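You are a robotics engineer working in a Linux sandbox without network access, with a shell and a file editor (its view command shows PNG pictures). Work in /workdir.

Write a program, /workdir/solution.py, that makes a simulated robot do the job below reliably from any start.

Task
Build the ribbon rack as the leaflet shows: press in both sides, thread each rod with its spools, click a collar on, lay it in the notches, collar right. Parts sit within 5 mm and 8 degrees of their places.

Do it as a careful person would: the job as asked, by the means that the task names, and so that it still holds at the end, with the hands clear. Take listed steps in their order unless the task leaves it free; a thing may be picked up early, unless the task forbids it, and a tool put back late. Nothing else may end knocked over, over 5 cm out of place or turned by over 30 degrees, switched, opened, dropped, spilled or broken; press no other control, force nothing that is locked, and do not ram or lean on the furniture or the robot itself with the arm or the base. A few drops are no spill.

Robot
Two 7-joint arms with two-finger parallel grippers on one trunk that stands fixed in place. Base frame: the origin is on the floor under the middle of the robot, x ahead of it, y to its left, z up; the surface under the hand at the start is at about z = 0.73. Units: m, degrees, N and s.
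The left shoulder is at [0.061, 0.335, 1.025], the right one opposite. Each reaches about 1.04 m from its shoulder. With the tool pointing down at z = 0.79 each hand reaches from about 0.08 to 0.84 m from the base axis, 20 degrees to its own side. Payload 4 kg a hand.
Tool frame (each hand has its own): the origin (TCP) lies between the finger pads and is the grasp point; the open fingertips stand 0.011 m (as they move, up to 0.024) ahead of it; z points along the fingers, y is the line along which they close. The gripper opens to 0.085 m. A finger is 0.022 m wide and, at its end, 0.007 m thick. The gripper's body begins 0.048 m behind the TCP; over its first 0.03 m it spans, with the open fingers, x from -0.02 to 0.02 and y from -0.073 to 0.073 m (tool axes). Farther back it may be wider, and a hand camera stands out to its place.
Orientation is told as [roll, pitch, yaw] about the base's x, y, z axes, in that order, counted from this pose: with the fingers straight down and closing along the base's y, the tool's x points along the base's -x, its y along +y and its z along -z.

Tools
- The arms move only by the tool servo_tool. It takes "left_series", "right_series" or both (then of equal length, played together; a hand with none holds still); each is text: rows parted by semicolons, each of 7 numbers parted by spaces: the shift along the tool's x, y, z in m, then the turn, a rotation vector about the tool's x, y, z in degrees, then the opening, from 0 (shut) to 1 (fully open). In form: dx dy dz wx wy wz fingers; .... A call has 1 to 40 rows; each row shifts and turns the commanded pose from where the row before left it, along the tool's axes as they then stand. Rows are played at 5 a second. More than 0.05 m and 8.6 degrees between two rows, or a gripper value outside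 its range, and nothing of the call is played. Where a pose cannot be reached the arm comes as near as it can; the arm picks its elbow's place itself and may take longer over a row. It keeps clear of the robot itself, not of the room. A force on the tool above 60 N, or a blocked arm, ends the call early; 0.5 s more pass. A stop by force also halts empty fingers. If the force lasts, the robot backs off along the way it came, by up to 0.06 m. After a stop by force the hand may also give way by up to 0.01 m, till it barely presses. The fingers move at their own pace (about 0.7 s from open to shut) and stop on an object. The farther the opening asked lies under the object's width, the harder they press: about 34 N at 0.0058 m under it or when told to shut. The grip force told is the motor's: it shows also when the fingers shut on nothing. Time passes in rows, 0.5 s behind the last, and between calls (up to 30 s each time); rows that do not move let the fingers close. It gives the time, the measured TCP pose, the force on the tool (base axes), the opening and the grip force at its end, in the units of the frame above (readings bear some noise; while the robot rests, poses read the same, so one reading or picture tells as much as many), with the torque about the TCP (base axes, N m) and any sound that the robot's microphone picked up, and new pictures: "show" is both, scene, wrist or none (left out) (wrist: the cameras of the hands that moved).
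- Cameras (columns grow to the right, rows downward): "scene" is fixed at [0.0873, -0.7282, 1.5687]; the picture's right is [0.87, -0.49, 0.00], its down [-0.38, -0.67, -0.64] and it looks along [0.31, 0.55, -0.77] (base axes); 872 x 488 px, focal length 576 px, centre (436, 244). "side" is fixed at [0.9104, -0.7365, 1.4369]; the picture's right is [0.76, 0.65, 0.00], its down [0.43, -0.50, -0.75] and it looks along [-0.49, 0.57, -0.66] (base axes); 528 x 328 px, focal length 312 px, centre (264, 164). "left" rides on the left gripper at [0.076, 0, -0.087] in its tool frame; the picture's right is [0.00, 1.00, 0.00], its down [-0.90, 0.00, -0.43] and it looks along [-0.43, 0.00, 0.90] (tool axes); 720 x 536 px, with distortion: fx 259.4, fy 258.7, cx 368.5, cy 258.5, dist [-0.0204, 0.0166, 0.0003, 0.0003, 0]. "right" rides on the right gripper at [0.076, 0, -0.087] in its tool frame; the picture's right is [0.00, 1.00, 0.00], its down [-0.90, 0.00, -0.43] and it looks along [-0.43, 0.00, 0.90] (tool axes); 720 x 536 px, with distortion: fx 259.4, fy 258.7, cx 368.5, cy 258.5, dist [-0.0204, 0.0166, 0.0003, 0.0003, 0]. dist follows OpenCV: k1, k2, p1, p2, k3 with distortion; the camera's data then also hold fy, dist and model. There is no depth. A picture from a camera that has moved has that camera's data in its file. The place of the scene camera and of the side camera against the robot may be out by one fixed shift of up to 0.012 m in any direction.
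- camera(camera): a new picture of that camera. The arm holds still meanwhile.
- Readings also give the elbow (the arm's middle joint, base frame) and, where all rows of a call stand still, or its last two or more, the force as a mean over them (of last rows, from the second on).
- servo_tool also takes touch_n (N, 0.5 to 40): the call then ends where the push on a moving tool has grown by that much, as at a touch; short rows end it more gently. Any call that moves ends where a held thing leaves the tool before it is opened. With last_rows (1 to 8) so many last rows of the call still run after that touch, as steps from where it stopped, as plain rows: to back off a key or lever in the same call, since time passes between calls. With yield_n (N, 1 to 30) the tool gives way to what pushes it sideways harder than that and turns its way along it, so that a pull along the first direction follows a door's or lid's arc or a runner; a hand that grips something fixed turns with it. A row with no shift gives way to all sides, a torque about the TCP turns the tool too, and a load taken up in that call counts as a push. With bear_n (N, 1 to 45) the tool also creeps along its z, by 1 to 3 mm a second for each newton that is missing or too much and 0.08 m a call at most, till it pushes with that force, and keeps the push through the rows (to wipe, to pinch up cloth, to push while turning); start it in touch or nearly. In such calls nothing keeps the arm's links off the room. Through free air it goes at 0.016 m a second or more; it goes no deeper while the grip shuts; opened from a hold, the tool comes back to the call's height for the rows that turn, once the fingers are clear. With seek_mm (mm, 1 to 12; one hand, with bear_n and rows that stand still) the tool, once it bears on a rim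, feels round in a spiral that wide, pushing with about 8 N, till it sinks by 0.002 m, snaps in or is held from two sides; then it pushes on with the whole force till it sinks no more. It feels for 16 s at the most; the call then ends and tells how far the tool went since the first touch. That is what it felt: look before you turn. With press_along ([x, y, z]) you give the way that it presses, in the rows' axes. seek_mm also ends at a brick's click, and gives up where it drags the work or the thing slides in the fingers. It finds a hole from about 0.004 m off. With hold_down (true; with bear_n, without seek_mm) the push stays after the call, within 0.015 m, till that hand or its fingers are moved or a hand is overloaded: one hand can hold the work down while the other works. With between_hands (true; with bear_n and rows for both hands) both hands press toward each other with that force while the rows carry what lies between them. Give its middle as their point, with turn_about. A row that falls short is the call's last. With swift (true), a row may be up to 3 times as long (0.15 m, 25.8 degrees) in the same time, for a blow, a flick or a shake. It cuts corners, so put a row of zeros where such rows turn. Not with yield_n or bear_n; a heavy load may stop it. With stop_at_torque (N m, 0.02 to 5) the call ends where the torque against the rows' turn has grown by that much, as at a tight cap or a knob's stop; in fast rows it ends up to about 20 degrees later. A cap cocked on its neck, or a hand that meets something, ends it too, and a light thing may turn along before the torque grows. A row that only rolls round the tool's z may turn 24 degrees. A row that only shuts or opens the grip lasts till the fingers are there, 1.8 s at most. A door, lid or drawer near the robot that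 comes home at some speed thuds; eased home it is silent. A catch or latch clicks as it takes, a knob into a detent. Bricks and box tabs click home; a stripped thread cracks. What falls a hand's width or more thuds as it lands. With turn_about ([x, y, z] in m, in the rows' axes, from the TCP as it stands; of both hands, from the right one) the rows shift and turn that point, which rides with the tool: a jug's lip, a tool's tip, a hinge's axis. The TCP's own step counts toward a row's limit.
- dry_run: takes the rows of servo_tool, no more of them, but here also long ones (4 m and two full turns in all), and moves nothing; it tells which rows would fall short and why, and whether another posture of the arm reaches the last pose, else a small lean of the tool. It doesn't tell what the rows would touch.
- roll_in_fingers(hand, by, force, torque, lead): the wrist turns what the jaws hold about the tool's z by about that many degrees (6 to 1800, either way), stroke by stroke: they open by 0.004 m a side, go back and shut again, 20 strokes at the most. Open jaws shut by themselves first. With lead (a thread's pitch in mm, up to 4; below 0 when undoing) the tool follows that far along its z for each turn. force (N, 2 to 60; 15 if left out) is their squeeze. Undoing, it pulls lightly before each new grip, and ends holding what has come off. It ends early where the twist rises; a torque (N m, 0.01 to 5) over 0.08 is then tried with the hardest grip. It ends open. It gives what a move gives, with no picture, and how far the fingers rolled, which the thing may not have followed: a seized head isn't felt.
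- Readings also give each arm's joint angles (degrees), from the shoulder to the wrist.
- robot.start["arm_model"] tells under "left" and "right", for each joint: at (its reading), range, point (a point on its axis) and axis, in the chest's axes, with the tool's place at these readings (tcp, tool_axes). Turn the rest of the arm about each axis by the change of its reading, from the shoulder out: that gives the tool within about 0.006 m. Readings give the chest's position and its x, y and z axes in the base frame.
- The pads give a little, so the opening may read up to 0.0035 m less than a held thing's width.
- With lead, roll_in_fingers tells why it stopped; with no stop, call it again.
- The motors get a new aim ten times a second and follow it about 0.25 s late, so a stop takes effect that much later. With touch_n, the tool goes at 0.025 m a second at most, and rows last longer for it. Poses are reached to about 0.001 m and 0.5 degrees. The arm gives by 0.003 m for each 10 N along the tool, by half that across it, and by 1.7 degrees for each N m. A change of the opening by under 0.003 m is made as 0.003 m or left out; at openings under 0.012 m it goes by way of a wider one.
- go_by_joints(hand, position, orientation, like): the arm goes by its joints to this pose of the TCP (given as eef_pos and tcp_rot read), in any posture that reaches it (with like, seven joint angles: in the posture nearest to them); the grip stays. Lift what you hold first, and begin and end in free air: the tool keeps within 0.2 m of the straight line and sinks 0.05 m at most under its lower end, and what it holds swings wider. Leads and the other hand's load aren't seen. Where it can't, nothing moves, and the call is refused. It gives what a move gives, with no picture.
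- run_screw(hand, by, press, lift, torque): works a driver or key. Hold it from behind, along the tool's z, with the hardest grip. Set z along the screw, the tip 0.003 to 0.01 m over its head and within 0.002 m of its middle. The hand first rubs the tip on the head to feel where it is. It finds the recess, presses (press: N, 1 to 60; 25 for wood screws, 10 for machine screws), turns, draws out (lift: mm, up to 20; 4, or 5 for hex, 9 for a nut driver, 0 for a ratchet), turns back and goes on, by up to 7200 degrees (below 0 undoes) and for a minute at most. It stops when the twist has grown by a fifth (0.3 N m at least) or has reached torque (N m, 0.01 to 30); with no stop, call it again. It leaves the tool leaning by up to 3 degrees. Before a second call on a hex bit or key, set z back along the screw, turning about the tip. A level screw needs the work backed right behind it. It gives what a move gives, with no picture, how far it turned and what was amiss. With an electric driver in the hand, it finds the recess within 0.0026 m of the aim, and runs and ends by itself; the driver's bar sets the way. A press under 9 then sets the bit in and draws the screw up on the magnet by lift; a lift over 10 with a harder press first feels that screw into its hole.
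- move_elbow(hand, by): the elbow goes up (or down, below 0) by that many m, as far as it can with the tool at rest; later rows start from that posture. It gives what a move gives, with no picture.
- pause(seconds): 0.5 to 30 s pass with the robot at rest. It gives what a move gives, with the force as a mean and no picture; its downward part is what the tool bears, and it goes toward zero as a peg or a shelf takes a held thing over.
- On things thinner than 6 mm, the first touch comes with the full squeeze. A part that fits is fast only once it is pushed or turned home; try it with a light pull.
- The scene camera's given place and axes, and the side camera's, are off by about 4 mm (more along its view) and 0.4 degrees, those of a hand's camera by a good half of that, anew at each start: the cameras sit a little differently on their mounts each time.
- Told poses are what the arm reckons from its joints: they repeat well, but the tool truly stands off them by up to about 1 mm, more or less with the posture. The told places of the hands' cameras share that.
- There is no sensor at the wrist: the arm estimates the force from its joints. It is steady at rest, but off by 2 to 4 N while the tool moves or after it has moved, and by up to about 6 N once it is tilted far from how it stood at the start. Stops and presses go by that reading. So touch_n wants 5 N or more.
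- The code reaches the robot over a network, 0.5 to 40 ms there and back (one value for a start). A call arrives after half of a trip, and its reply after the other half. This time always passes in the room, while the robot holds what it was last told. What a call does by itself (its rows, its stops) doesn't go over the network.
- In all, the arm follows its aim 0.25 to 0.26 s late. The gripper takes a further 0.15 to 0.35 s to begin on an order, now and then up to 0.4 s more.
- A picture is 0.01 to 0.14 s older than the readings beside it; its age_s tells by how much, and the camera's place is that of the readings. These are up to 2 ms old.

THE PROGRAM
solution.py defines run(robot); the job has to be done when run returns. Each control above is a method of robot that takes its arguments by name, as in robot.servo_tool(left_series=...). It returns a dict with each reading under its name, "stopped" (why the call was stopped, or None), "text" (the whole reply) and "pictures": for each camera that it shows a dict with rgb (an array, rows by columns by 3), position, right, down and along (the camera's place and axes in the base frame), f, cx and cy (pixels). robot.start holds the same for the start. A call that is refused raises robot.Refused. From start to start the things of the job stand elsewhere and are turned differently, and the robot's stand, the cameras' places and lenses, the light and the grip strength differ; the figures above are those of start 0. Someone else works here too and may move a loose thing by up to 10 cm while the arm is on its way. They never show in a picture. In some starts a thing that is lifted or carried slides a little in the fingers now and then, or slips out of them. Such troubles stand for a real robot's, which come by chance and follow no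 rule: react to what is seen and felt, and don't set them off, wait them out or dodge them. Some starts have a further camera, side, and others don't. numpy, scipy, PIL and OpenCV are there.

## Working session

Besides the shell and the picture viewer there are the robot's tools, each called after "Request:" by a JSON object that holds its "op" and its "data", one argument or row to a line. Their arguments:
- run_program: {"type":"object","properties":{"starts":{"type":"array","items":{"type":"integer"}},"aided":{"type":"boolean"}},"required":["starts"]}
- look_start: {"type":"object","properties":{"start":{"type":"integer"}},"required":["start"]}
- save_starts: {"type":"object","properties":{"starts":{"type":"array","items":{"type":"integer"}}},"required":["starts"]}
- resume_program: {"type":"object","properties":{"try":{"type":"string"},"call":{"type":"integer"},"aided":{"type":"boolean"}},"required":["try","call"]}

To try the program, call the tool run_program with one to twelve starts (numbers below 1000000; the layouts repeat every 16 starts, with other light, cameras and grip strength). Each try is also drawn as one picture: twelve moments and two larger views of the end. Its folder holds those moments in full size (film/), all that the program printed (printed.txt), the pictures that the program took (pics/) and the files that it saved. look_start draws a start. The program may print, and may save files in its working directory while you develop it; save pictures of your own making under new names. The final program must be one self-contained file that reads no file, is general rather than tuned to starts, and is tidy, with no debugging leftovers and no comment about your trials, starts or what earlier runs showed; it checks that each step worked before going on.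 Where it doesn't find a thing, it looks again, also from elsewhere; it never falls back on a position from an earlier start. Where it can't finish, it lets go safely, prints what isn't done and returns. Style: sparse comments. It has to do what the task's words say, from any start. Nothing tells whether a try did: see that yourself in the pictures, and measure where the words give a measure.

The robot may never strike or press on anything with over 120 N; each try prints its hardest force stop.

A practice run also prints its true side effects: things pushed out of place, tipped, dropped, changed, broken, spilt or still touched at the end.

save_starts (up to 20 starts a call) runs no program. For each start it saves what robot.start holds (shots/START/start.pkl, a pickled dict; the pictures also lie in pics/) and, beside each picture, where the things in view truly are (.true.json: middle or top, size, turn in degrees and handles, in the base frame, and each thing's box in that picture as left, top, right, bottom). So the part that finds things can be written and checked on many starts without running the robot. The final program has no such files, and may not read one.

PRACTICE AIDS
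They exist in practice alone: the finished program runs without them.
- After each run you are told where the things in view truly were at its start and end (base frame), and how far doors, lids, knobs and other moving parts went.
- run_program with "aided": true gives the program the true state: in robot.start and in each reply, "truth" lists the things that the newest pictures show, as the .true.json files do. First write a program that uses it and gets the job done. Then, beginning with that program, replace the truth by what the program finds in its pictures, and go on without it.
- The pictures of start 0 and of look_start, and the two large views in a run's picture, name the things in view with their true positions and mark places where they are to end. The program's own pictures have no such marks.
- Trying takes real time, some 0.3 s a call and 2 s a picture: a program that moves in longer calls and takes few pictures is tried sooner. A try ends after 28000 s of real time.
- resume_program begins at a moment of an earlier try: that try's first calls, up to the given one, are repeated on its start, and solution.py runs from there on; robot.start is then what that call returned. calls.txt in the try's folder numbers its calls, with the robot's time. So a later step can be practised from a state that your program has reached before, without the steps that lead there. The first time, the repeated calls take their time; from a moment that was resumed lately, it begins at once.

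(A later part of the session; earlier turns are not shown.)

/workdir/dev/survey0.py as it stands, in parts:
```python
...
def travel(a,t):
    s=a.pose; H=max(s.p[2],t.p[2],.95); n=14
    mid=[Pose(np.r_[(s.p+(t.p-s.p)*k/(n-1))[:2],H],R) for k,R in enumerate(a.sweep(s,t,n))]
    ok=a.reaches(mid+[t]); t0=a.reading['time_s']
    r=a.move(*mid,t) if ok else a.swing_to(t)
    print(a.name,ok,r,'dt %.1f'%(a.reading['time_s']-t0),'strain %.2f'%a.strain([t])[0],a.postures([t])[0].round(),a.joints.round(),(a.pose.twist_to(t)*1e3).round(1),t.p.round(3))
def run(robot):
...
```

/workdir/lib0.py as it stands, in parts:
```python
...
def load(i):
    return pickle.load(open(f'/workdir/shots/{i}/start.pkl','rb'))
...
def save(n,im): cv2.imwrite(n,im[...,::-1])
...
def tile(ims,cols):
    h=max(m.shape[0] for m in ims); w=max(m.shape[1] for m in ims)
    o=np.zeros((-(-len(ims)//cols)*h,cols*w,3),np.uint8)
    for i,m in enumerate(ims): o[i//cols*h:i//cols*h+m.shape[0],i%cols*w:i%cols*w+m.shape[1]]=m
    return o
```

Request:
{"op": "run_program", "data": {
  "starts": [0,1,2,3,5,6,7,8],
  "aided": true
}}

```text
start 0: the program ran to its end; ended at 37 s after 31 calls; force stops 0; side effects: none; picture: runs/008_start0/film.png
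truly, at the start (base frame, m): spool rod middle [0.455, -0.018, 0.811], turned 141.0 degrees; red ribbon spool middle [0.481, -0.388, 0.75], turned -80.0 degrees; gold ribbon spool middle [0.514, 0.205, 0.75], turned -90.0 degrees; green ribbon spool middle [0.499, -0.501, 0.75], turned -68.0 degrees; white ribbon spool middle [0.67, 0.106, 0.75], turned -86.0 degrees; spool rod middle [0.515, -0.015, 0.816], turned -90.0 degrees; blue ribbon spool middle [0.419, 0.12, 0.75], turned -90.0 degrees; white ribbon spool middle [0.407, -0.539, 0.75], turned 93.0 degrees; pink ribbon spool middle [0.399, 0.287, 0.75], turned 99.0 degrees; red ribbon spool middle [0.691, 0.238, 0.75], turned 144.0 degrees; spool rod middle [0.559, -0.014, 0.802], turned 135.0 degrees; green ribbon spool middle [0.514, 0.12, 0.75], turned -90.0 degrees; pink ribbon spool middle [0.348, -0.382, 0.75], turned 157.0 degrees; gold ribbon spool middle [0.616, -0.51, 0.75], turned -109.0 degrees; blue ribbon spool middle [0.641, -0.407, 0.75], turned 169.0 degrees; stepped rack side middle [0.529, -0.275, 0.787], turned -90.0 degrees
truly, at the end (base frame, m): spool rod middle [0.455, -0.018, 0.811], turned 141.0 degrees; red ribbon spool middle [0.481, -0.388, 0.75], turned -80.0 degrees; gold ribbon spool middle [0.514, 0.205, 0.75], turned -90.0 degrees; green ribbon spool middle [0.499, -0.501, 0.75], turned -68.0 degrees; white ribbon spool middle [0.67, 0.106, 0.75], turned -86.0 degrees; spool rod middle [0.515, -0.015, 0.816], turned -90.0 degrees; blue ribbon spool middle [0.419, 0.12, 0.75], turned -90.0 degrees; white ribbon spool middle [0.407, -0.539, 0.75], turned 93.0 degrees; pink ribbon spool middle [0.399, 0.287, 0.75], turned 99.0 degrees; red ribbon spool middle [0.691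, 0.238, 0.75], turned 144.0 degrees; spool rod middle [0.559, -0.014, 0.802], turned 135.0 degrees; green ribbon spool middle [0.514, 0.12, 0.75], turned -90.0 degrees; pink ribbon spool middle [0.348, -0.382, 0.75], turned 157.0 degrees; gold ribbon spool middle [0.616, -0.51, 0.75], turned -109.0 degrees; blue ribbon spool middle [0.641, -0.407, 0.75], turned 169.0 degrees; stepped rack side middle [0.529, -0.275, 0.787], turned -90.0 degrees
left True None dt 5.8 strain 0.00 [ 34.  -1.  -0. 107.  -3.  70.  35.] [ 21.  -1.  15. 107.  -3.  70.  36.] [ 0.6 -0.1  0.2  5.2  1.7  0.5] [0.33 0.5  1.05]
right True None dt 11.5 strain 0.00 [35. 18.  0. 82. -7. 70. 37.] [42. 18. 10. 82. -4. 70. 33.] [ 0.4  0.   0.4  6.8 -1.7 -3.8] [ 0.486 -0.08   1.067]
right True None dt 3.3 strain 0.00 [  1.  15.   0. 114.  40.  47. -96.] [-15.  16. -19. 113.  34.  44. -91.] [ -0.3  -0.7   1.2 -10.3   2.2   6.1] [ 0.469 -0.184  0.968]
right True None dt 2.6 strain 0.00 [-28.  14.   0.  99.  10.  61. -62.] [-26.  15.   2.  98.  10.  62. -63.] [-0.6  0.4 -1.6  1.7 -3.  -1.7] [ 0.457 -0.49   1.001]
right True None dt 3.4 strain 0.00 [ 41.  11.   0. 115. -31.  54.  99.] [ 88.  16.  60. 117. -13.  47.  79.] [-0.2 -0.2  0.6  5.7  4.3  2.5] [ 0.417 -0.199  0.972]
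right True None dt 1.9 strain 0.66 [ 37.  -0.  -0. 135. -41.  27.  71.] [ 97.  -4.  60. 136. -46.  29.  74.] [ 0.6 -0.1 -0.1 -3.  -3.5 -1.7] [ 0.395 -0.2    0.958]
right True None dt 3.7 strain 0.00 [-35.  -1.  -0. 108.   3.  70. -35.] [ 80. -46.  62. 108. -42.  91.  23.] [-1.3 -0.8  0.9  0.  -1.7 -1.7] [ 0.33 -0.5   1.05]
left True None dt 23.5 strain 0.00 [-29.  13.   0. 102.   6.  57. -32.] [-15.  14. -17. 101.  11.  58. -37.] [-0.9  0.4  1.9 -8.6 -1.8 -3.3] [0.446 0.15  1.001]
left True None dt 2.9 strain 0.00 [-11.  16.   0. 113. -39.  43.  87.] [ 22.  21. -41. 112. -20.  36.  70.] [ 0.8 -0.9 -0.1  6.5 -2.5  2.6] [0.469 0.124 0.968]
left True None dt 2.9 strain 0.00 [-55.  20.   0.  99.  20.  49. -62.] [-72.  21.  24. 100.   8.  47. -51.] [-0.4 -0.4  0.7 -6.7 -1.2 -2.4] [ 0.406 -0.02   0.973]
left True None dt 2.4 strain 0.47 [ -60.   56.    0.   32.   18.  100. -113.] [ -68.   56.   34.   35.   -8.   98. -103.] [-0.1  0.1  0.7 -2.4  5.7 -0.5] [ 0.455 -0.149  0.983]

start 1: the program ran to its end; ended at 38 s after 31 calls; force stops 0; side effects: none; picture: runs/008_start1/film.png
truly, at the start (base frame, m): spool rod middle [0.401, 0.08, 0.811], turned -26.0 degrees; red ribbon spool middle [0.439, -0.31, 0.75], turned 85.0 degrees; gold ribbon spool middle [0.464, 0.305, 0.75], turned -90.0 degrees; green ribbon spool middle [0.442, -0.483, 0.75], turned -22.0 degrees; white ribbon spool middle [0.536, 0.231, 0.75], turned 11.0 degrees; spool rod middle [0.469, 0.085, 0.815], turned -90.0 degrees; blue ribbon spool middle [0.369, 0.22, 0.75], turned -90.0 degrees; white ribbon spool middle [0.299, -0.452, 0.75], turned 173.0 degrees; pink ribbon spool middle [0.391, 0.296, 0.75], turned -177.0 degrees; red ribbon spool middle [0.658, 0.272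, 0.75], turned -37.0 degrees; spool rod middle [0.637, 0.095, 0.796], turned -93.0 degrees; green ribbon spool middle [0.464, 0.22, 0.75], turned -90.0 degrees; pink ribbon spool middle [0.344, -0.336, 0.75], turned -168.0 degrees; gold ribbon spool middle [0.572, -0.453, 0.75], turned 44.0 degrees; blue ribbon spool middle [0.6, -0.341, 0.75], turned -125.0 degrees; stepped rack side middle [0.479, -0.175, 0.787], turned -90.0 degrees
truly, at the end (base frame, m): spool rod middle [0.401, 0.08, 0.811], turned -26.0 degrees; red ribbon spool middle [0.439, -0.31, 0.75], turned 85.0 degrees; gold ribbon spool middle [0.464, 0.305, 0.75], turned -90.0 degrees; green ribbon spool middle [0.442, -0.483, 0.75], turned -22.0 degrees; white ribbon spool middle [0.536, 0.231, 0.75], turned 11.0 degrees; spool rod middle [0.469, 0.085, 0.815], turned -90.0 degrees; blue ribbon spool middle [0.369, 0.22, 0.75], turned -90.0 degrees; white ribbon spool middle [0.299, -0.452, 0.75], turned 173.0 degrees; pink ribbon spool middle [0.391, 0.296, 0.75], turned -177.0 degrees; red ribbon spool middle [0.658, 0.272, 0.75], turned -37.0 degrees; spool rod middle [0.637, 0.095, 0.796], turned -93.0 degrees; green ribbon spool middle [0.464, 0.22, 0.75], turned -90.0 degrees; pink ribbon spool middle [0.344, -0.336, 0.75], turned -168.0 degrees; gold ribbon spool middle [0.572, -0.453, 0.75], turned 44.0 degrees; blue ribbon spool middle [0.6, -0.341, 0.75], turned -125.0 degrees; stepped rack side middle [0.479, -0.175, 0.787], turned -90.0 degrees
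left True None dt 5.6 strain 0.00 [ 34.  -1.  -0. 107.  -3.  70.  35.] [ 27.  -1.   8. 107.  -3.  70.  36.] [-0.5  0.   0.5  3.5  0.   0.3] [0.33 0.5  1.05]
right True None dt 11.2 strain 0.00 [35. 19.  0. 81. -7. 70. 37.] [ 18.  20. -23.  81. -16.  72.  43.] [ 0.2  0.  -0.3 -3.4 -1.7 -2.5] [ 0.486 -0.08   1.067]
right True None dt 3.4 strain 0.00 [ 19.  12.   0. 118.  40.  37. -81.] [-21.  17. -48. 118.  17.  31. -60.] [-0.4  0.3  0.3  3.3 -1.2  0. ] [ 0.419 -0.084  0.968]
right True None dt 2.6 strain 0.00 [-15.   4.   0. 112.   8.  57. -49.] [-42.   5. -27. 112.   6.  56. -47.] [ 1.7  0.6  0.4 -0.9  1.5  3.5] [ 0.407 -0.39   1.001]
right True None dt 3.7 strain 0.00 [ 57.  17.   0. 107. -28.  62. 112.] [ 63.  16.   8. 108. -26.  61. 109.] [ 0.  -0.8  0.6  5.9 -0.4 -4.8] [ 0.367 -0.099  0.972]
right True None dt 2.0 strain 0.36 [ 61.   6.   0. 128. -44.  39.  93.] [ 64.   5.   4. 129. -44.  39.  93.] [-0.1  0.1  0.5  1.5  3.5  2.6] [ 0.345 -0.1    0.958]
right True None dt 3.7 strain 0.00 [-34.  -1.  -0. 107.   3.  70. -35.] [ 43.  -7.  73. 108.  -4.  70. -29.] [ 0.1  0.7  1.8 -8.7 -1.7 -0.8] [ 0.33 -0.5   1.05]
left True None dt 23.4 strain 0.00 [-17.   2.   0. 115.   4.  54. -19.] [  3.   2. -20. 114.   5.  54. -20.] [ 0.2  0.9  1.  -6.9 -0.  -3. ] [0.396 0.25  1.001]
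left True None dt 3.0 strain 0.05 [  6.   9.   0. 121. -40.  49. 103.] [ 32.  12. -28. 120. -34.  46.  98.] [ 0.2 -0.6 -0.5  3.3  1.2  5.2] [0.419 0.224 0.968]
left True None dt 3.6 strain 0.00 [-52.   7.   0. 117.  21.  44. -61.] [-55.   7.   4. 118.  20.  43. -59.] [-0.1 -0.3  0.  -1.8 -1.6  2.9] [0.356 0.08  0.973]
left True None dt 2.4 strain 0.00 [ -59.   36.    0.   70.   18.   82. -118.] [ -68.   36.   17.   72.    9.   80. -110.] [-0.9 -0.7  0.4 -0.9 -1.3 -7.6] [ 0.405 -0.049  0.983]

start 2: the program ran to its end; ended at 36 s after 31 calls; force stops 0; side effects: none; picture: runs/008_start2/film.png
truly, at the start (base frame, m): spool rod middle [0.421, 0.278, 0.764], turned 44.0 degrees; red ribbon spool middle [0.514, -0.2, 0.75], turned -90.0 degrees; gold ribbon spool middle [0.514, 0.405, 0.75], turned -90.0 degrees; green ribbon spool middle [0.506, -0.357, 0.75], turned 81.0 degrees; white ribbon spool middle [0.613, 0.365, 0.75], turned 167.0 degrees; spool rod middle [0.611, 0.219, 0.751], turned -62.0 degrees; blue ribbon spool middle [0.426, 0.314, 0.75], turned -128.0 degrees; white ribbon spool middle [0.371, -0.327, 0.75], turned 49.0 degrees; pink ribbon spool middle [0.418, 0.481, 0.75], turned 124.0 degrees; red ribbon spool middle [0.689, 0.415, 0.75], turned -26.0 degrees; spool rod middle [0.619, 0.185, 0.815], turned -91.0 degrees; green ribbon spool middle [0.514, 0.32, 0.75], turned -90.0 degrees; pink ribbon spool middle [0.366, -0.191, 0.75], turned 117.0 degrees; gold ribbon spool middle [0.62, -0.331, 0.75], turned -55.0 degrees; blue ribbon spool middle [0.586, -0.23, 0.75], turned -111.0 degrees; stepped rack side middle [0.529, -0.075, 0.787], turned -90.0 degrees
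truly, at the end (base frame, m): spool rod middle [0.421, 0.278, 0.764], turned 44.0 degrees; red ribbon spool middle [0.514, -0.2, 0.75], turned -90.0 degrees; gold ribbon spool middle [0.514, 0.405, 0.75], turned -90.0 degrees; green ribbon spool middle [0.506, -0.357, 0.75], turned 81.0 degrees; white ribbon spool middle [0.613, 0.365, 0.75], turned 167.0 degrees; spool rod middle [0.611, 0.219, 0.751], turned -62.0 degrees; blue ribbon spool middle [0.426, 0.314, 0.75], turned -128.0 degrees; white ribbon spool middle [0.371, -0.327, 0.75], turned 49.0 degrees; pink ribbon spool middle [0.418, 0.481, 0.75], turned 124.0 degrees; red ribbon spool middle [0.689, 0.415, 0.75], turned -26.0 degrees; spool rod middle [0.619, 0.185, 0.815], turned -91.0 degrees; green ribbon spool middle [0.514, 0.32, 0.75], turned -90.0 degrees; pink ribbon spool middle [0.366, -0.191, 0.75], turned 117.0 degrees; gold ribbon spool middle [0.62, -0.331, 0.75], turned -55.0 degrees; blue ribbon spool middle [0.586, -0.23, 0.75], turned -111.0 degrees; stepped rack side middle [0.529, -0.075, 0.787], turned -90.0 degrees
left True None dt 5.4 strain 0.00 [ 35.  -1.  -0. 108.  -3.  70.  36.] [-58. -18.  75. 108.  17.  72.  12.] [ 0.   0.5  0.4 -0.  -1.7 -0. ] [0.33 0.5  1.05]
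right True None dt 11.0 strain 0.00 [35. 18.  0. 82. -7. 70. 37.] [55. 19. 29. 83.  4. 70. 27.] [-0.3  0.4 -0.4 -1.7  0.  -0.4] [ 0.486 -0.08   1.067]
right True None dt 3.2 strain 0.00 [ 30.  21.   0. 104.  33.  35. -64.] [ 33.  21.   5. 104.  36.  37. -67.] [0.3 0.2 1.  2.7 2.2 3.5] [0.469 0.016 0.968]
right True None dt 2.6 strain 0.00 [  3.   9.   0. 107.   5.  56. -30.] [ 22.   9.  24. 106.  11.  57. -37.] [-0.9  0.6 -0.5 -3.6 -4.1 -0.9] [ 0.457 -0.29   1.001]
right True None dt 3.1 strain 0.00 [ 59.  30.   0.  87. -26.  70. 109.] [95. 42. 65. 88. 13. 66. 74.] [-0.1 -1.4  1.1  5.8  2.   1.5] [0.417 0.001 0.972]
right True None dt 2.0 strain 0.00 [ 62.  18.   0. 110. -40.  43.  90.] [104.  25.  58. 112.  -3.  34.  54.] [ 0.3  0.9 -0.5 -1.5  1.7 -4.4] [0.395 0.    0.958]
right True None dt 3.7 strain 0.00 [-35.  -1.  -0. 108.   3.  70. -36.] [ 87. -55.  55. 108. -47. 101.  33.] [ 1.5  0.6  1.4 -3.5 -1.7  6.7] [ 0.33 -0.5   1.05]
left True None dt 22.6 strain 0.00 [  3.   6.   0. 110.  -1.  54.   3.] [-58.  14.  76. 110. -20.  58.  26.] [-0.7 -0.6 -0.   1.7 -1.7  2. ] [0.446 0.35  1.001]
left True None dt 2.8 strain 0.00 [ 21.  18.   0. 110. -36.  59. 112.] [-13.  22.  46. 110. -48.  70. 125.] [ 0.2  0.5 -0.7 -1.6 -0.6 -3.5] [0.469 0.324 0.968]
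left True None dt 3.0 strain 0.11 [-31.   3.   0. 123.  14.  38. -36.] [-106.   28.  104.  124.  -38.   47.   23.] [ 0.7 -0.2 -0.3  0.5  5.2  3.5] [0.406 0.18  0.973]
left True None dt 2.6 strain 0.00 [ -48.   29.    0.   83.   20.   74. -110.] [-88.  61.  98.  85. -45.  88. -53.] [-0.1  0.9  1.2 -1.   4.7 -5.8] [0.455 0.051 0.983]

start 3: the program ran to its end; ended at 38 s after 31 calls; force stops 0; side effects: none; picture: runs/008_start3/film.png
truly, at the start (base frame, m): spool rod middle [0.335, 0.065, 0.811], turned -162.0 degrees; red ribbon spool middle [0.454, -0.372, 0.75], turned -110.0 degrees; gold ribbon spool middle [0.464, 0.305, 0.75], turned -90.0 degrees; green ribbon spool middle [0.451, -0.452, 0.75], turned 161.0 degrees; white ribbon spool middle [0.634, 0.212, 0.75], turned 2.0 degrees; spool rod middle [0.469, 0.085, 0.815], turned -84.0 degrees; blue ribbon spool middle [0.389, 0.256, 0.75], turned 75.0 degrees; white ribbon spool middle [0.336, -0.397, 0.75], turned -31.0 degrees; pink ribbon spool middle [0.369, 0.381, 0.75], turned 180.0 degrees; red ribbon spool middle [0.633, 0.287, 0.75], turned -46.0 degrees; spool rod middle [0.47, 0.114, 0.751], turned 67.0 degrees; green ribbon spool middle [0.461, 0.228, 0.75], turned -171.0 degrees; pink ribbon spool middle [0.369, -0.3, 0.75], turned -90.0 degrees; gold ribbon spool middle [0.588, -0.451, 0.75], turned 32.0 degrees; blue ribbon spool middle [0.64, -0.365, 0.75], turned 111.0 degrees; stepped rack side middle [0.479, -0.175, 0.787], turned -90.0 degrees
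truly, at the end (base frame, m): spool rod middle [0.335, 0.065, 0.811], turned -162.0 degrees; red ribbon spool middle [0.454, -0.372, 0.75], turned -110.0 degrees; gold ribbon spool middle [0.464, 0.305, 0.75], turned -90.0 degrees; green ribbon spool middle [0.451, -0.452, 0.75], turned 161.0 degrees; white ribbon spool middle [0.634, 0.212, 0.75], turned 2.0 degrees; spool rod middle [0.469, 0.085, 0.815], turned -84.0 degrees; blue ribbon spool middle [0.389, 0.256, 0.75], turned 75.0 degrees; white ribbon spool middle [0.336, -0.397, 0.75], turned -31.0 degrees; pink ribbon spool middle [0.369, 0.381, 0.75], turned 180.0 degrees; red ribbon spool middle [0.633, 0.287, 0.75], turned -46.0 degrees; spool rod middle [0.47, 0.114, 0.751], turned 67.0 degrees; green ribbon spool middle [0.461, 0.228, 0.75], turned -171.0 degrees; pink ribbon spool middle [0.369, -0.3, 0.75], turned -90.0 degrees; gold ribbon spool middle [0.588, -0.451, 0.75], turned 32.0 degrees; blue ribbon spool middle [0.64, -0.365, 0.75], turned 111.0 degrees; stepped rack side middle [0.479, -0.175, 0.787], turned -90.0 degrees
left True None dt 5.6 strain 0.00 [ 34.  -1.  -0. 107.  -3.  70.  35.] [ 32.  -1.   3. 107.  -3.  70.  36.] [ 0.4 -0.2 -0.2 -1.7 -1.7 -3.6] [0.33 0.5  1.05]
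right True None dt 11.1 strain 0.00 [35. 19.  0. 81. -7. 70. 37.] [ 18.  20. -25.  81. -17.  72.  45.] [-0.3 -0.1  0.6  5.1  1.7  1.1] [ 0.486 -0.08   1.067]
right True None dt 3.3 strain 0.00 [ 19.  12.   0. 118.  40.  37. -81.] [-25.  18. -53. 118.  14.  30. -57.] [ 1.6 -0.5 -0.3 -3.3  1.2 -1.7] [ 0.419 -0.084  0.968]
right True None dt 2.6 strain 0.00 [-15.   4.   0. 112.   8.  57. -49.] [-46.   6. -33. 111.   4.  57. -46.] [-0.5  0.8 -0.3 -3.4 -8.   2.3] [ 0.407 -0.39   1.001]
right True None dt 3.6 strain 0.00 [ 57.  17.   0. 107. -28.  62. 112.] [ 61.  16.   5. 108. -27.  61. 110.] [ 0.1 -1.   1.5  3.5  1.7 -1. ] [ 0.367 -0.099  0.972]
right True None dt 2.0 strain 0.36 [ 60.   6.   0. 128. -44.  39.  93.] [ 61.   5.   1. 129. -44.  39.  93.] [-0.1  0.   0.1  1.5  1.7  0.9] [ 0.345 -0.1    0.958]
right True None dt 3.9 strain 0.00 [-34.  -1.  -0. 107.   3.  70. -35.] [ 41.  -7.  70. 108.  -4.  70. -28.] [-0.2  1.   0.1 -3.5  3.5  1.4] [ 0.33 -0.5   1.05]
left True None dt 23.3 strain 0.00 [-17.   2.   0. 115.   4.  54. -19.] [  8.   2. -25. 114.   5.  54. -19.] [0.9 1.  0.1 0.  5.2 0. ] [0.396 0.25  1.001]
left True None dt 3.0 strain 0.05 [  6.   9.   0. 121. -40.  49. 103.] [ 37.  12. -34. 120. -31.  46.  95.] [-0.2 -0.6 -0.3 -0.6 -3.4  5.2] [0.419 0.224 0.968]
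left True None dt 3.5 strain 0.00 [-52.   7.   0. 117.  21.  44. -61.] [-54.   7.   3. 118.  21.  43. -60.] [-0.7  1.   0.   3.4  1.5 -4. ] [0.356 0.08  0.973]
left True None dt 2.3 strain 0.00 [ -59.   36.    0.   70.   18.   82. -118.] [ -65.   36.   12.   71.   12.   81. -112.] [ 0.5  0.2  0.7 -7.6 -4.7  4. ] [ 0.405 -0.049  0.983]

start 5: the program ran to its end; ended at 36 s after 31 calls; force stops 0; side effects: none; picture: runs/008_start5/film.png
truly, at the start (base frame, m): spool rod middle [0.57, -0.042, 0.751], turned 85.0 degrees; red ribbon spool middle [0.564, -0.4, 0.75], turned -90.0 degrees; gold ribbon spool middle [0.564, 0.205, 0.75], turned -90.0 degrees; green ribbon spool middle [0.541, -0.51, 0.75], turned -89.0 degrees; white ribbon spool middle [0.733, 0.117, 0.75], turned -65.0 degrees; spool rod middle [0.569, -0.015, 0.815], turned -90.0 degrees; blue ribbon spool middle [0.469, 0.12, 0.75], turned -90.0 degrees; white ribbon spool middle [0.468, -0.537, 0.75], turned -28.0 degrees; pink ribbon spool middle [0.492, 0.203, 0.75], turned 0.0 degrees; red ribbon spool middle [0.692, 0.287, 0.75], turned 106.0 degrees; spool rod middle [0.669, -0.015, 0.815], turned -90.0 degrees; green ribbon spool middle [0.564, 0.12, 0.75], turned -90.0 degrees; pink ribbon spool middle [0.469, -0.4, 0.75], turned -90.0 degrees; gold ribbon spool middle [0.655, -0.45, 0.75], turned -136.0 degrees; blue ribbon spool middle [0.764, -0.427, 0.75], turned -21.0 degrees; stepped rack side middle [0.579, -0.275, 0.787], turned -90.0 degrees
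truly, at the end (base frame, m): spool rod middle [0.57, -0.042, 0.751], turned 85.0 degrees; red ribbon spool middle [0.564, -0.4, 0.75], turned -90.0 degrees; gold ribbon spool middle [0.564, 0.205, 0.75], turned -90.0 degrees; green ribbon spool middle [0.541, -0.51, 0.75], turned -89.0 degrees; white ribbon spool middle [0.733, 0.117, 0.75], turned -65.0 degrees; spool rod middle [0.569, -0.015, 0.815], turned -90.0 degrees; blue ribbon spool middle [0.469, 0.12, 0.75], turned -90.0 degrees; white ribbon spool middle [0.468, -0.537, 0.75], turned -28.0 degrees; pink ribbon spool middle [0.492, 0.203, 0.75], turned 0.0 degrees; red ribbon spool middle [0.692, 0.287, 0.75], turned 106.0 degrees; spool rod middle [0.669, -0.015, 0.815], turned -90.0 degrees; green ribbon spool middle [0.564, 0.12, 0.75], turned -90.0 degrees; pink ribbon spool middle [0.469, -0.4, 0.75], turned -90.0 degrees; gold ribbon spool middle [0.655, -0.45, 0.75], turned -136.0 degrees; blue ribbon spool middle [0.764, -0.427, 0.75], turned -21.0 degrees; stepped rack side middle [0.579, -0.275, 0.787], turned -90.0 degrees
left True None dt 5.4 strain 0.00 [ 34.  -1.  -0. 107.  -3.  70.  35.] [ 37.  -1.  -2. 107.  -3.  70.  36.] [-0.1  0.   0.4 -0.   0.  -0. ] [0.33 0.5  1.05]
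right True None dt 10.7 strain 0.00 [35. 19.  0. 81. -7. 71. 37.] [ 14.  21. -30.  81. -19.  72.  46.] [-0.1  0.6  0.1 -1.7 -3.5  1.4] [ 0.486 -0.08   1.067]
right True None dt 3.4 strain 0.00 [  1.  21.   0. 104.  38.  50. -93.] [-38.  32. -56. 103.  -1.  41. -59.] [-0.4  0.1 -0.2  0.5  1.4 -0.9] [ 0.519 -0.184  0.968]
right True None dt 2.5 strain 0.00 [-24.  21.   0.  90.   9.  63. -58.] [-50.  25. -37.  90.  -8.  63. -44.] [ 0.8  0.2 -0.  -3.  -1.7  1.1] [ 0.507 -0.49   1.001]
right True None dt 3.2 strain 0.00 [ 35.  16.   0. 108. -31.  53.  93.] [ 56.  16.  26. 110. -22.  49.  84.] [-0.2 -0.2  0.8  5.7  4.3 -4.5] [ 0.467 -0.199  0.972]
right True None dt 2.0 strain 0.36 [ 30.   6.   0. 128. -37.  24.  61.] [ 50.   5.  22. 129. -32.  22.  56.] [-0.1  0.5 -0.2 -3.   1.8  5.2] [ 0.445 -0.2    0.958]
right True None dt 3.1 strain 0.00 [-34.  -1.  -0. 107.   3.  70. -35.] [ 48. -10.  74. 108.  -8.  70. -24.] [-0.8  0.  -0.5  1.7  0.  -3.3] [ 0.33 -0.5   1.05]
left True None dt 22.5 strain 0.00 [-26.  19.   0.  94.   5.  59. -28.] [ -4.  21. -29.  93.  18.  61. -39.] [-0.3 -0.1 -0.3 -5.2 -0.  -2.7] [0.496 0.15  1.001]
left True None dt 3.0 strain 0.00 [ -9.  21.   0. 104. -37.  46.  85.] [ 31.  34. -59. 102.   9.  39.  46.] [ 1.3  0.9 -0.2  0.5 -1.4  4.4] [0.519 0.124 0.968]
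left True None dt 2.7 strain 0.00 [-50.  24.   0.  93.  18.  50. -55.] [-52.  23.   4.  94.  16.  48. -52.] [-1.2 -0.6 -0.7  6.7  1.2 -1.1] [ 0.456 -0.02   0.973]
left True None dt 2.5 strain 1.31 [ -56.   66.    0.   10.   20.  111. -105.] [ -58.   63.   18.   16.    4.  107. -103.] [ 0.5 -0.2  0.3 -6.7  2.7  1.1] [ 0.505 -0.149  0.983]

start 6: the program ran to its end; ended at 37 s after 31 calls; force stops 0; side effects: none; picture: runs/008_start6/film.png
truly, at the start (base frame, m): spool rod middle [0.652, 0.13, 0.751], turned -92.0 degrees; red ribbon spool middle [0.664, -0.3, 0.75], turned -90.0 degrees; gold ribbon spool middle [0.664, 0.305, 0.75], turned -90.0 degrees; green ribbon spool middle [0.718, -0.48, 0.75], turned -159.0 degrees; white ribbon spool middle [0.759, 0.22, 0.75], turned -90.0 degrees; spool rod middle [0.669, 0.085, 0.815], turned -90.0 degrees; blue ribbon spool middle [0.579, 0.231, 0.75], turned -66.0 degrees; white ribbon spool middle [0.542, -0.441, 0.75], turned -162.0 degrees; pink ribbon spool middle [0.569, 0.305, 0.75], turned -90.0 degrees; red ribbon spool middle [0.863, 0.249, 0.75], turned -106.0 degrees; spool rod middle [0.777, -0.003, 0.763], turned 0.0 degrees; green ribbon spool middle [0.664, 0.22, 0.75], turned -90.0 degrees; pink ribbon spool middle [0.569, -0.3, 0.75], turned -90.0 degrees; gold ribbon spool middle [0.826, -0.434, 0.75], turned -65.0 degrees; blue ribbon spool middle [0.735, -0.392, 0.75], turned -86.0 degrees; stepped rack side middle [0.679, -0.175, 0.787], turned -90.0 degrees
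truly, at the end (base frame, m): spool rod middle [0.652, 0.13, 0.751], turned -92.0 degrees; red ribbon spool middle [0.664, -0.3, 0.75], turned -90.0 degrees; gold ribbon spool middle [0.664, 0.305, 0.75], turned -90.0 degrees; green ribbon spool middle [0.718, -0.48, 0.75], turned -159.0 degrees; white ribbon spool middle [0.759, 0.22, 0.75], turned -90.0 degrees; spool rod middle [0.669, 0.085, 0.815], turned -90.0 degrees; blue ribbon spool middle [0.579, 0.231, 0.75], turned -66.0 degrees; white ribbon spool middle [0.542, -0.441, 0.75], turned -162.0 degrees; pink ribbon spool middle [0.569, 0.305, 0.75], turned -90.0 degrees; red ribbon spool middle [0.863, 0.249, 0.75], turned -106.0 degrees; spool rod middle [0.777, -0.003, 0.763], turned 0.0 degrees; green ribbon spool middle [0.664, 0.22, 0.75], turned -90.0 degrees; pink ribbon spool middle [0.569, -0.3, 0.75], turned -90.0 degrees; gold ribbon spool middle [0.826, -0.434, 0.75], turned -65.0 degrees; blue ribbon spool middle [0.735, -0.392, 0.75], turned -86.0 degrees; stepped rack side middle [0.679, -0.175, 0.787], turned -90.0 degrees
left True None dt 5.6 strain 0.00 [ 34.  -1.  -0. 107.  -3.  70.  35.] [ 54.  -0. -19. 106.  -3.  70.  36.] [ 0.   0.1 -0.2 -0.   1.7 -1.7] [0.33 0.5  1.05]
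right True None dt 11.4 strain 0.00 [35. 19.  0. 81. -7. 70. 37.] [ 24.  19. -15.  82. -13.  71.  41.] [ 0.2 -0.2  0.1 -1.7 -3.5 -2.1] [ 0.486 -0.08   1.067]
right True None dt 3.2 strain 0.00 [ 12.  34.   0.  82.  33.  52. -76.] [-10.  39. -38.  81.   1.  47. -54.] [-0.8  1.  -0.  -0.   0.   3.5] [ 0.619 -0.084  0.968]
right True None dt 2.7 strain 0.00 [ -9.  29.   0.  77.   7.  66. -42.] [-21.  30. -19.  77.  -4.  66. -35.] [ 0.9  0.4 -1.  -2.6  4.5 -3.5] [ 0.607 -0.39   1.001]
right True None dt 3.0 strain 0.00 [ 38.  33.   0.  80. -27.  64.  90.] [59. 36. 36. 82. -4. 59. 72.] [-1.5 -1.2  1.4  3.5 -0.7  3.2] [ 0.567 -0.099  0.972]
right True None dt 2.0 strain 0.00 [ 35.  22.   0. 105. -33.  32.  60.] [ 54.  22.  26. 107. -13.  28.  42.] [ 0.8  0.7 -0.1  3.   1.7  1.7] [ 0.545 -0.1    0.958]
right True None dt 3.7 strain 0.00 [-34.  -1.  -0. 107.   3.  70. -35.] [ 32.  -4.  65. 108.  -1.  70. -32.] [-1.6  1.   0.3 -3.5 -1.7  1.4] [ 0.33 -0.5   1.05]
left True None dt 23.4 strain 0.00 [-10.  27.   0.  80.   2.  63. -11.] [ 10.  30. -32.  80.  21.  65. -24.] [-0.   1.   1.6  0.  -0.   5.2] [0.596 0.25  1.001]
left True None dt 3.0 strain 0.00 [  4.  33.   0.  84. -34.  59.  91.] [ 37.  48. -63.  83.  19.  54.  51.] [ 0.2 -0.7 -0.8 -1.   2.8 -3.5] [0.619 0.224 0.968]
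left True None dt 2.6 strain 0.00 [-32.  26.   0.  91.  12.  46. -34.] [-23.  26. -13.  91.  20.  48. -40.] [-0.4 -0.8 -1.2 -0.1 -1.7 -3.5] [0.556 0.08  0.973]
left True None dt 2.4 strain 0.85 [-44.  60.   0.  22.  20. 100. -96.] [-45.  58.   5.  26.  15.  98. -95.] [ 1.7  1.1  0.5  0.   0.  -1.7] [ 0.605 -0.049  0.983]

start 7: the program ran to its end; ended at 37 s after 31 calls; force stops 0; side effects: none; picture: runs/008_start7/film.png
truly, at the start (base frame, m): spool rod middle [0.468, 0.186, 0.815], turned -92.0 degrees; red ribbon spool middle [0.552, -0.188, 0.75], turned 53.0 degrees; gold ribbon spool middle [0.564, 0.405, 0.75], turned -90.0 degrees; green ribbon spool middle [0.575, -0.323, 0.75], turned 108.0 degrees; white ribbon spool middle [0.684, 0.336, 0.75], turned 10.0 degrees; spool rod middle [0.474, 0.148, 0.751], turned -55.0 degrees; blue ribbon spool middle [0.485, 0.359, 0.75], turned -113.0 degrees; white ribbon spool middle [0.453, -0.358, 0.75], turned -98.0 degrees; pink ribbon spool middle [0.448, 0.445, 0.75], turned 29.0 degrees; red ribbon spool middle [0.705, 0.482, 0.75], turned 142.0 degrees; spool rod middle [0.669, 0.185, 0.815], turned -90.0 degrees; green ribbon spool middle [0.564, 0.32, 0.75], turned -90.0 degrees; pink ribbon spool middle [0.423, -0.182, 0.75], turned -164.0 degrees; gold ribbon spool middle [0.698, -0.317, 0.75], turned -152.0 degrees; blue ribbon spool middle [0.659, -0.2, 0.75], turned -90.0 degrees; stepped rack side middle [0.579, -0.075, 0.787], turned -90.0 degrees
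truly, at the end (base frame, m): spool rod middle [0.468, 0.186, 0.815], turned -92.0 degrees; red ribbon spool middle [0.552, -0.188, 0.75], turned 53.0 degrees; gold ribbon spool middle [0.564, 0.405, 0.75], turned -90.0 degrees; green ribbon spool middle [0.575, -0.323, 0.75], turned 108.0 degrees; white ribbon spool middle [0.684, 0.336, 0.75], turned 10.0 degrees; spool rod middle [0.474, 0.148, 0.751], turned -55.0 degrees; blue ribbon spool middle [0.485, 0.359, 0.75], turned -113.0 degrees; white ribbon spool middle [0.453, -0.358, 0.75], turned -98.0 degrees; pink ribbon spool middle [0.448, 0.445, 0.75], turned 29.0 degrees; red ribbon spool middle [0.705, 0.482, 0.75], turned 142.0 degrees; spool rod middle [0.669, 0.185, 0.815], turned -90.0 degrees; green ribbon spool middle [0.564, 0.32, 0.75], turned -90.0 degrees; pink ribbon spool middle [0.423, -0.182, 0.75], turned -164.0 degrees; gold ribbon spool middle [0.698, -0.317, 0.75], turned -152.0 degrees; blue ribbon spool middle [0.659, -0.2, 0.75], turned -90.0 degrees; stepped rack side middle [0.579, -0.075, 0.787], turned -90.0 degrees
left True None dt 5.6 strain 0.00 [ 34.  -1.  -0. 107.  -3.  70.  35.] [ -4.  -2.  38. 108.  -2.  70.  35.] [-0.1  0.1  0.6  3.5 -0.   5.5] [0.33 0.5  1.05]
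right True None dt 11.0 strain 0.00 [35. 18.  0. 82. -7. 70. 37.] [53. 18. 26. 83.  2. 70. 28.] [ 0.3  0.2 -0.1 -1.7  3.5  4.9] [ 0.486 -0.08   1.067]
right True None dt 3.2 strain 0.00 [ 27.  26.   0.  96.  32.  40. -65.] [ 28.  26.   3.  96.  34.  41. -67.] [ 0.5 -0.4  0.2  3.3 -1.2 -3.5] [0.519 0.016 0.968]
right True None dt 2.5 strain 0.00 [  3.  15.   0.  99.   5.  58. -30.] [ 20.  16.  24.  99.  14.  59. -39.] [-0.2  1.   1.6 -0.6 -2.4 -2. ] [ 0.507 -0.29   1.001]
right True None dt 3.1 strain 0.00 [ 54.  33.   0.  81. -27.  71. 104.] [86. 43. 61. 82. 13. 67. 71.] [-0.1 -0.5 -0.6  1.1  1.3  3.5] [0.467 0.001 0.972]
right True None dt 2.1 strain 0.00 [ 56.  21.   0. 106. -38.  42.  83.] [ 93.  28.  54. 108.   3.  33.  44.] [-0.3 -0.1  0.3 -3.  -1.8 -5.2] [0.445 0.    0.958]
right True None dt 4.1 strain 0.00 [-35.  -1.  -0. 108.   3.  70. -36.] [ 84. -51.  58. 108. -45.  96.  29.] [ 1.6 -0.5 -0.3  0.   1.7  5.2] [ 0.33 -0.5   1.05]
left True None dt 22.6 strain 0.00 [  2.  13.   0. 101.  -0.  56.   3.] [-19.  14.  27. 102.  -9.  56.  11.] [-0.4 -0.4  0.6 -1.7  1.7 -7.3] [0.496 0.35  1.001]
left True None dt 3.0 strain 0.00 [ 18.  23.   0. 101. -35.  60. 107.] [ 14.  23.   7. 100. -38.  63. 110.] [ 0.  -0.9 -0.6 -3.8  0.2  0.9] [0.519 0.324 0.968]
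left True None dt 2.8 strain 0.00 [-27.   9.   0. 116.  12.  38. -30.] [-84.  16.  73. 117. -19.  39.   3.] [ 0.1  0.1 -0.6  5.   1.3 -3.4] [0.456 0.18  0.973]
left True None dt 2.5 strain 0.00 [ -44.   34.    0.   75.   20.   76. -105.] [-79.  52.  80.  77. -33.  81. -62.] [ 0.2  0.8  1.3 -4.3 -3.   5.2] [0.505 0.051 0.983]

start 8: the program ran to its end; ended at 37 s after 31 calls; force stops 0; side effects: none; picture: runs/008_start8/film.png
truly, at the start (base frame, m): spool rod middle [0.565, 0.102, 0.758], turned -112.0 degrees; red ribbon spool middle [0.564, -0.25, 0.75], turned -90.0 degrees; gold ribbon spool middle [0.564, 0.355, 0.75], turned -90.0 degrees; green ribbon spool middle [0.558, -0.376, 0.75], turned -169.0 degrees; white ribbon spool middle [0.703, 0.285, 0.75], turned 96.0 degrees; spool rod middle [0.569, 0.135, 0.815], turned -89.0 degrees; blue ribbon spool middle [0.469, 0.27, 0.75], turned -90.0 degrees; white ribbon spool middle [0.433, -0.324, 0.75], turned 117.0 degrees; pink ribbon spool middle [0.435, 0.343, 0.75], turned 35.0 degrees; red ribbon spool middle [0.733, 0.356, 0.75], turned 89.0 degrees; spool rod middle [0.669, 0.135, 0.815], turned -90.0 degrees; green ribbon spool middle [0.563, 0.257, 0.75], turned -7.0 degrees; pink ribbon spool middle [0.434, -0.244, 0.75], turned 11.0 degrees; gold ribbon spool middle [0.635, -0.404, 0.75], turned -74.0 degrees; blue ribbon spool middle [0.691, -0.242, 0.75], turned 1.0 degrees; stepped rack side middle [0.579, -0.125, 0.787], turned -90.0 degrees
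truly, at the end (base frame, m): spool rod middle [0.565, 0.102, 0.758], turned -112.0 degrees; red ribbon spool middle [0.564, -0.25, 0.75], turned -90.0 degrees; gold ribbon spool middle [0.564, 0.355, 0.75], turned -90.0 degrees; green ribbon spool middle [0.558, -0.376, 0.75], turned -169.0 degrees; white ribbon spool middle [0.703, 0.285, 0.75], turned 96.0 degrees; spool rod middle [0.569, 0.135, 0.815], turned -89.0 degrees; blue ribbon spool middle [0.469, 0.27, 0.75], turned -90.0 degrees; white ribbon spool middle [0.433, -0.324, 0.75], turned 117.0 degrees; pink ribbon spool middle [0.435, 0.343, 0.75], turned 35.0 degrees; red ribbon spool middle [0.733, 0.356, 0.75], turned 89.0 degrees; spool rod middle [0.669, 0.135, 0.815], turned -90.0 degrees; green ribbon spool middle [0.563, 0.257, 0.75], turned -7.0 degrees; pink ribbon spool middle [0.434, -0.244, 0.75], turned 11.0 degrees; gold ribbon spool middle [0.635, -0.404, 0.75], turned -74.0 degrees; blue ribbon spool middle [0.691, -0.242, 0.75], turned 1.0 degrees; stepped rack side middle [0.579, -0.125, 0.787], turned -90.0 degrees
left True None dt 5.6 strain 0.00 [ 36.  -1.  -0. 107.  -3.  70.  37.] [-63.  10. 111. 108. -13.  72.  52.] [ 0.  -0.9 -1.   1.7 -1.7 -1.6] [0.33 0.5  1.05]
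right True None dt 11.2 strain 0.00 [35. 18.  0. 81. -7. 70. 37.] [33. 18. -2. 82. -8. 70. 37.] [ 0.5  0.1  0.3  3.4  1.7 -1. ] [ 0.486 -0.08   1.067]
right True None dt 3.1 strain 0.00 [ 21.  24.   0.  99.  35.  41. -72.] [  2.  26. -25.  99.  18.  37. -60.] [-0.3 -0.9 -0.4 -8.6 -3.3 -0. ] [ 0.519 -0.034  0.968]
right True None dt 2.7 strain 0.00 [ -4.  16.   0.  98.   7.  58. -37.] [ -9.  16.  -4.  98.   5.  58. -37.] [ 0.9  0.3 -1.   3.   1.7  0.6] [ 0.507 -0.34   1.001]
right True None dt 3.1 strain 0.00 [ 50.  28.   0.  89. -28.  66. 102.] [79. 34. 47. 90. -1. 60. 78.] [-0.5 -0.7  0.5  1.4 -5.7  2.2] [ 0.467 -0.049  0.972]
right True None dt 2.0 strain 0.00 [ 51.  17.   0. 112. -40.  37.  80.] [ 83.  19.  42. 115. -17.  30.  58.] [-0.1  0.  -0.  -1.5  8.7 -4.4] [ 0.445 -0.05   0.958]
right True None dt 3.7 strain 0.00 [-34.  -1.  -0. 107.   3.  70. -35.] [ 74. -38.  66. 108. -36.  84.  14.] [ 1.  -0.4 -0.6  0.   0.   5.2] [ 0.33 -0.5   1.05]
left True None dt 22.6 strain 0.00 [ -4.  13.   0. 102.   1.  56.  -4.] [-60.  30.  83. 103. -36.  67.  32.] [-0.1  1.1  1.1 -1.7  1.7 -0.3] [0.496 0.3   1.001]
left True None dt 2.8 strain 0.00 [ 13.  22.   0. 103. -36.  57. 104.] [-22.  27.  49. 104. -54.  71. 119.] [ 0.4  0.5  0.7 -1.6 -0.6  1.7] [0.519 0.274 0.968]
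left True None dt 3.0 strain 0.00 [-33.  11.   0. 113.  15.  40. -38.] [-93.  32.  89. 114. -41.  50.  17.] [-0.1 -0.7 -1.3  3.6  3.2 -0.5] [0.456 0.13  0.973]
left True None dt 2.5 strain 0.00 [ -47.   38.    0.   68.   20.   80. -107.] [-80.  62.  90.  68. -46.  92. -62.] [ 0.5  0.1  1.2 -3.3 -1.7  5.8] [0.505 0.001 0.983]
```

```bash
cd /workdir && python -c "
from lib0 import *
D=pickle.load(open('runs/008_start2/survey.pkl','rb'))
save('v/m.png',tile([s['pic']['rgb'] for s in D['shots']],3))
"; sed -i 's/^    print(a.name,ok/    if r or not ok: print(a.name,ok/' dev/survey0.py; cat src/00_head.py src/10_arm.py dev/survey0.py > solution.py
```

```text
(no output)
```

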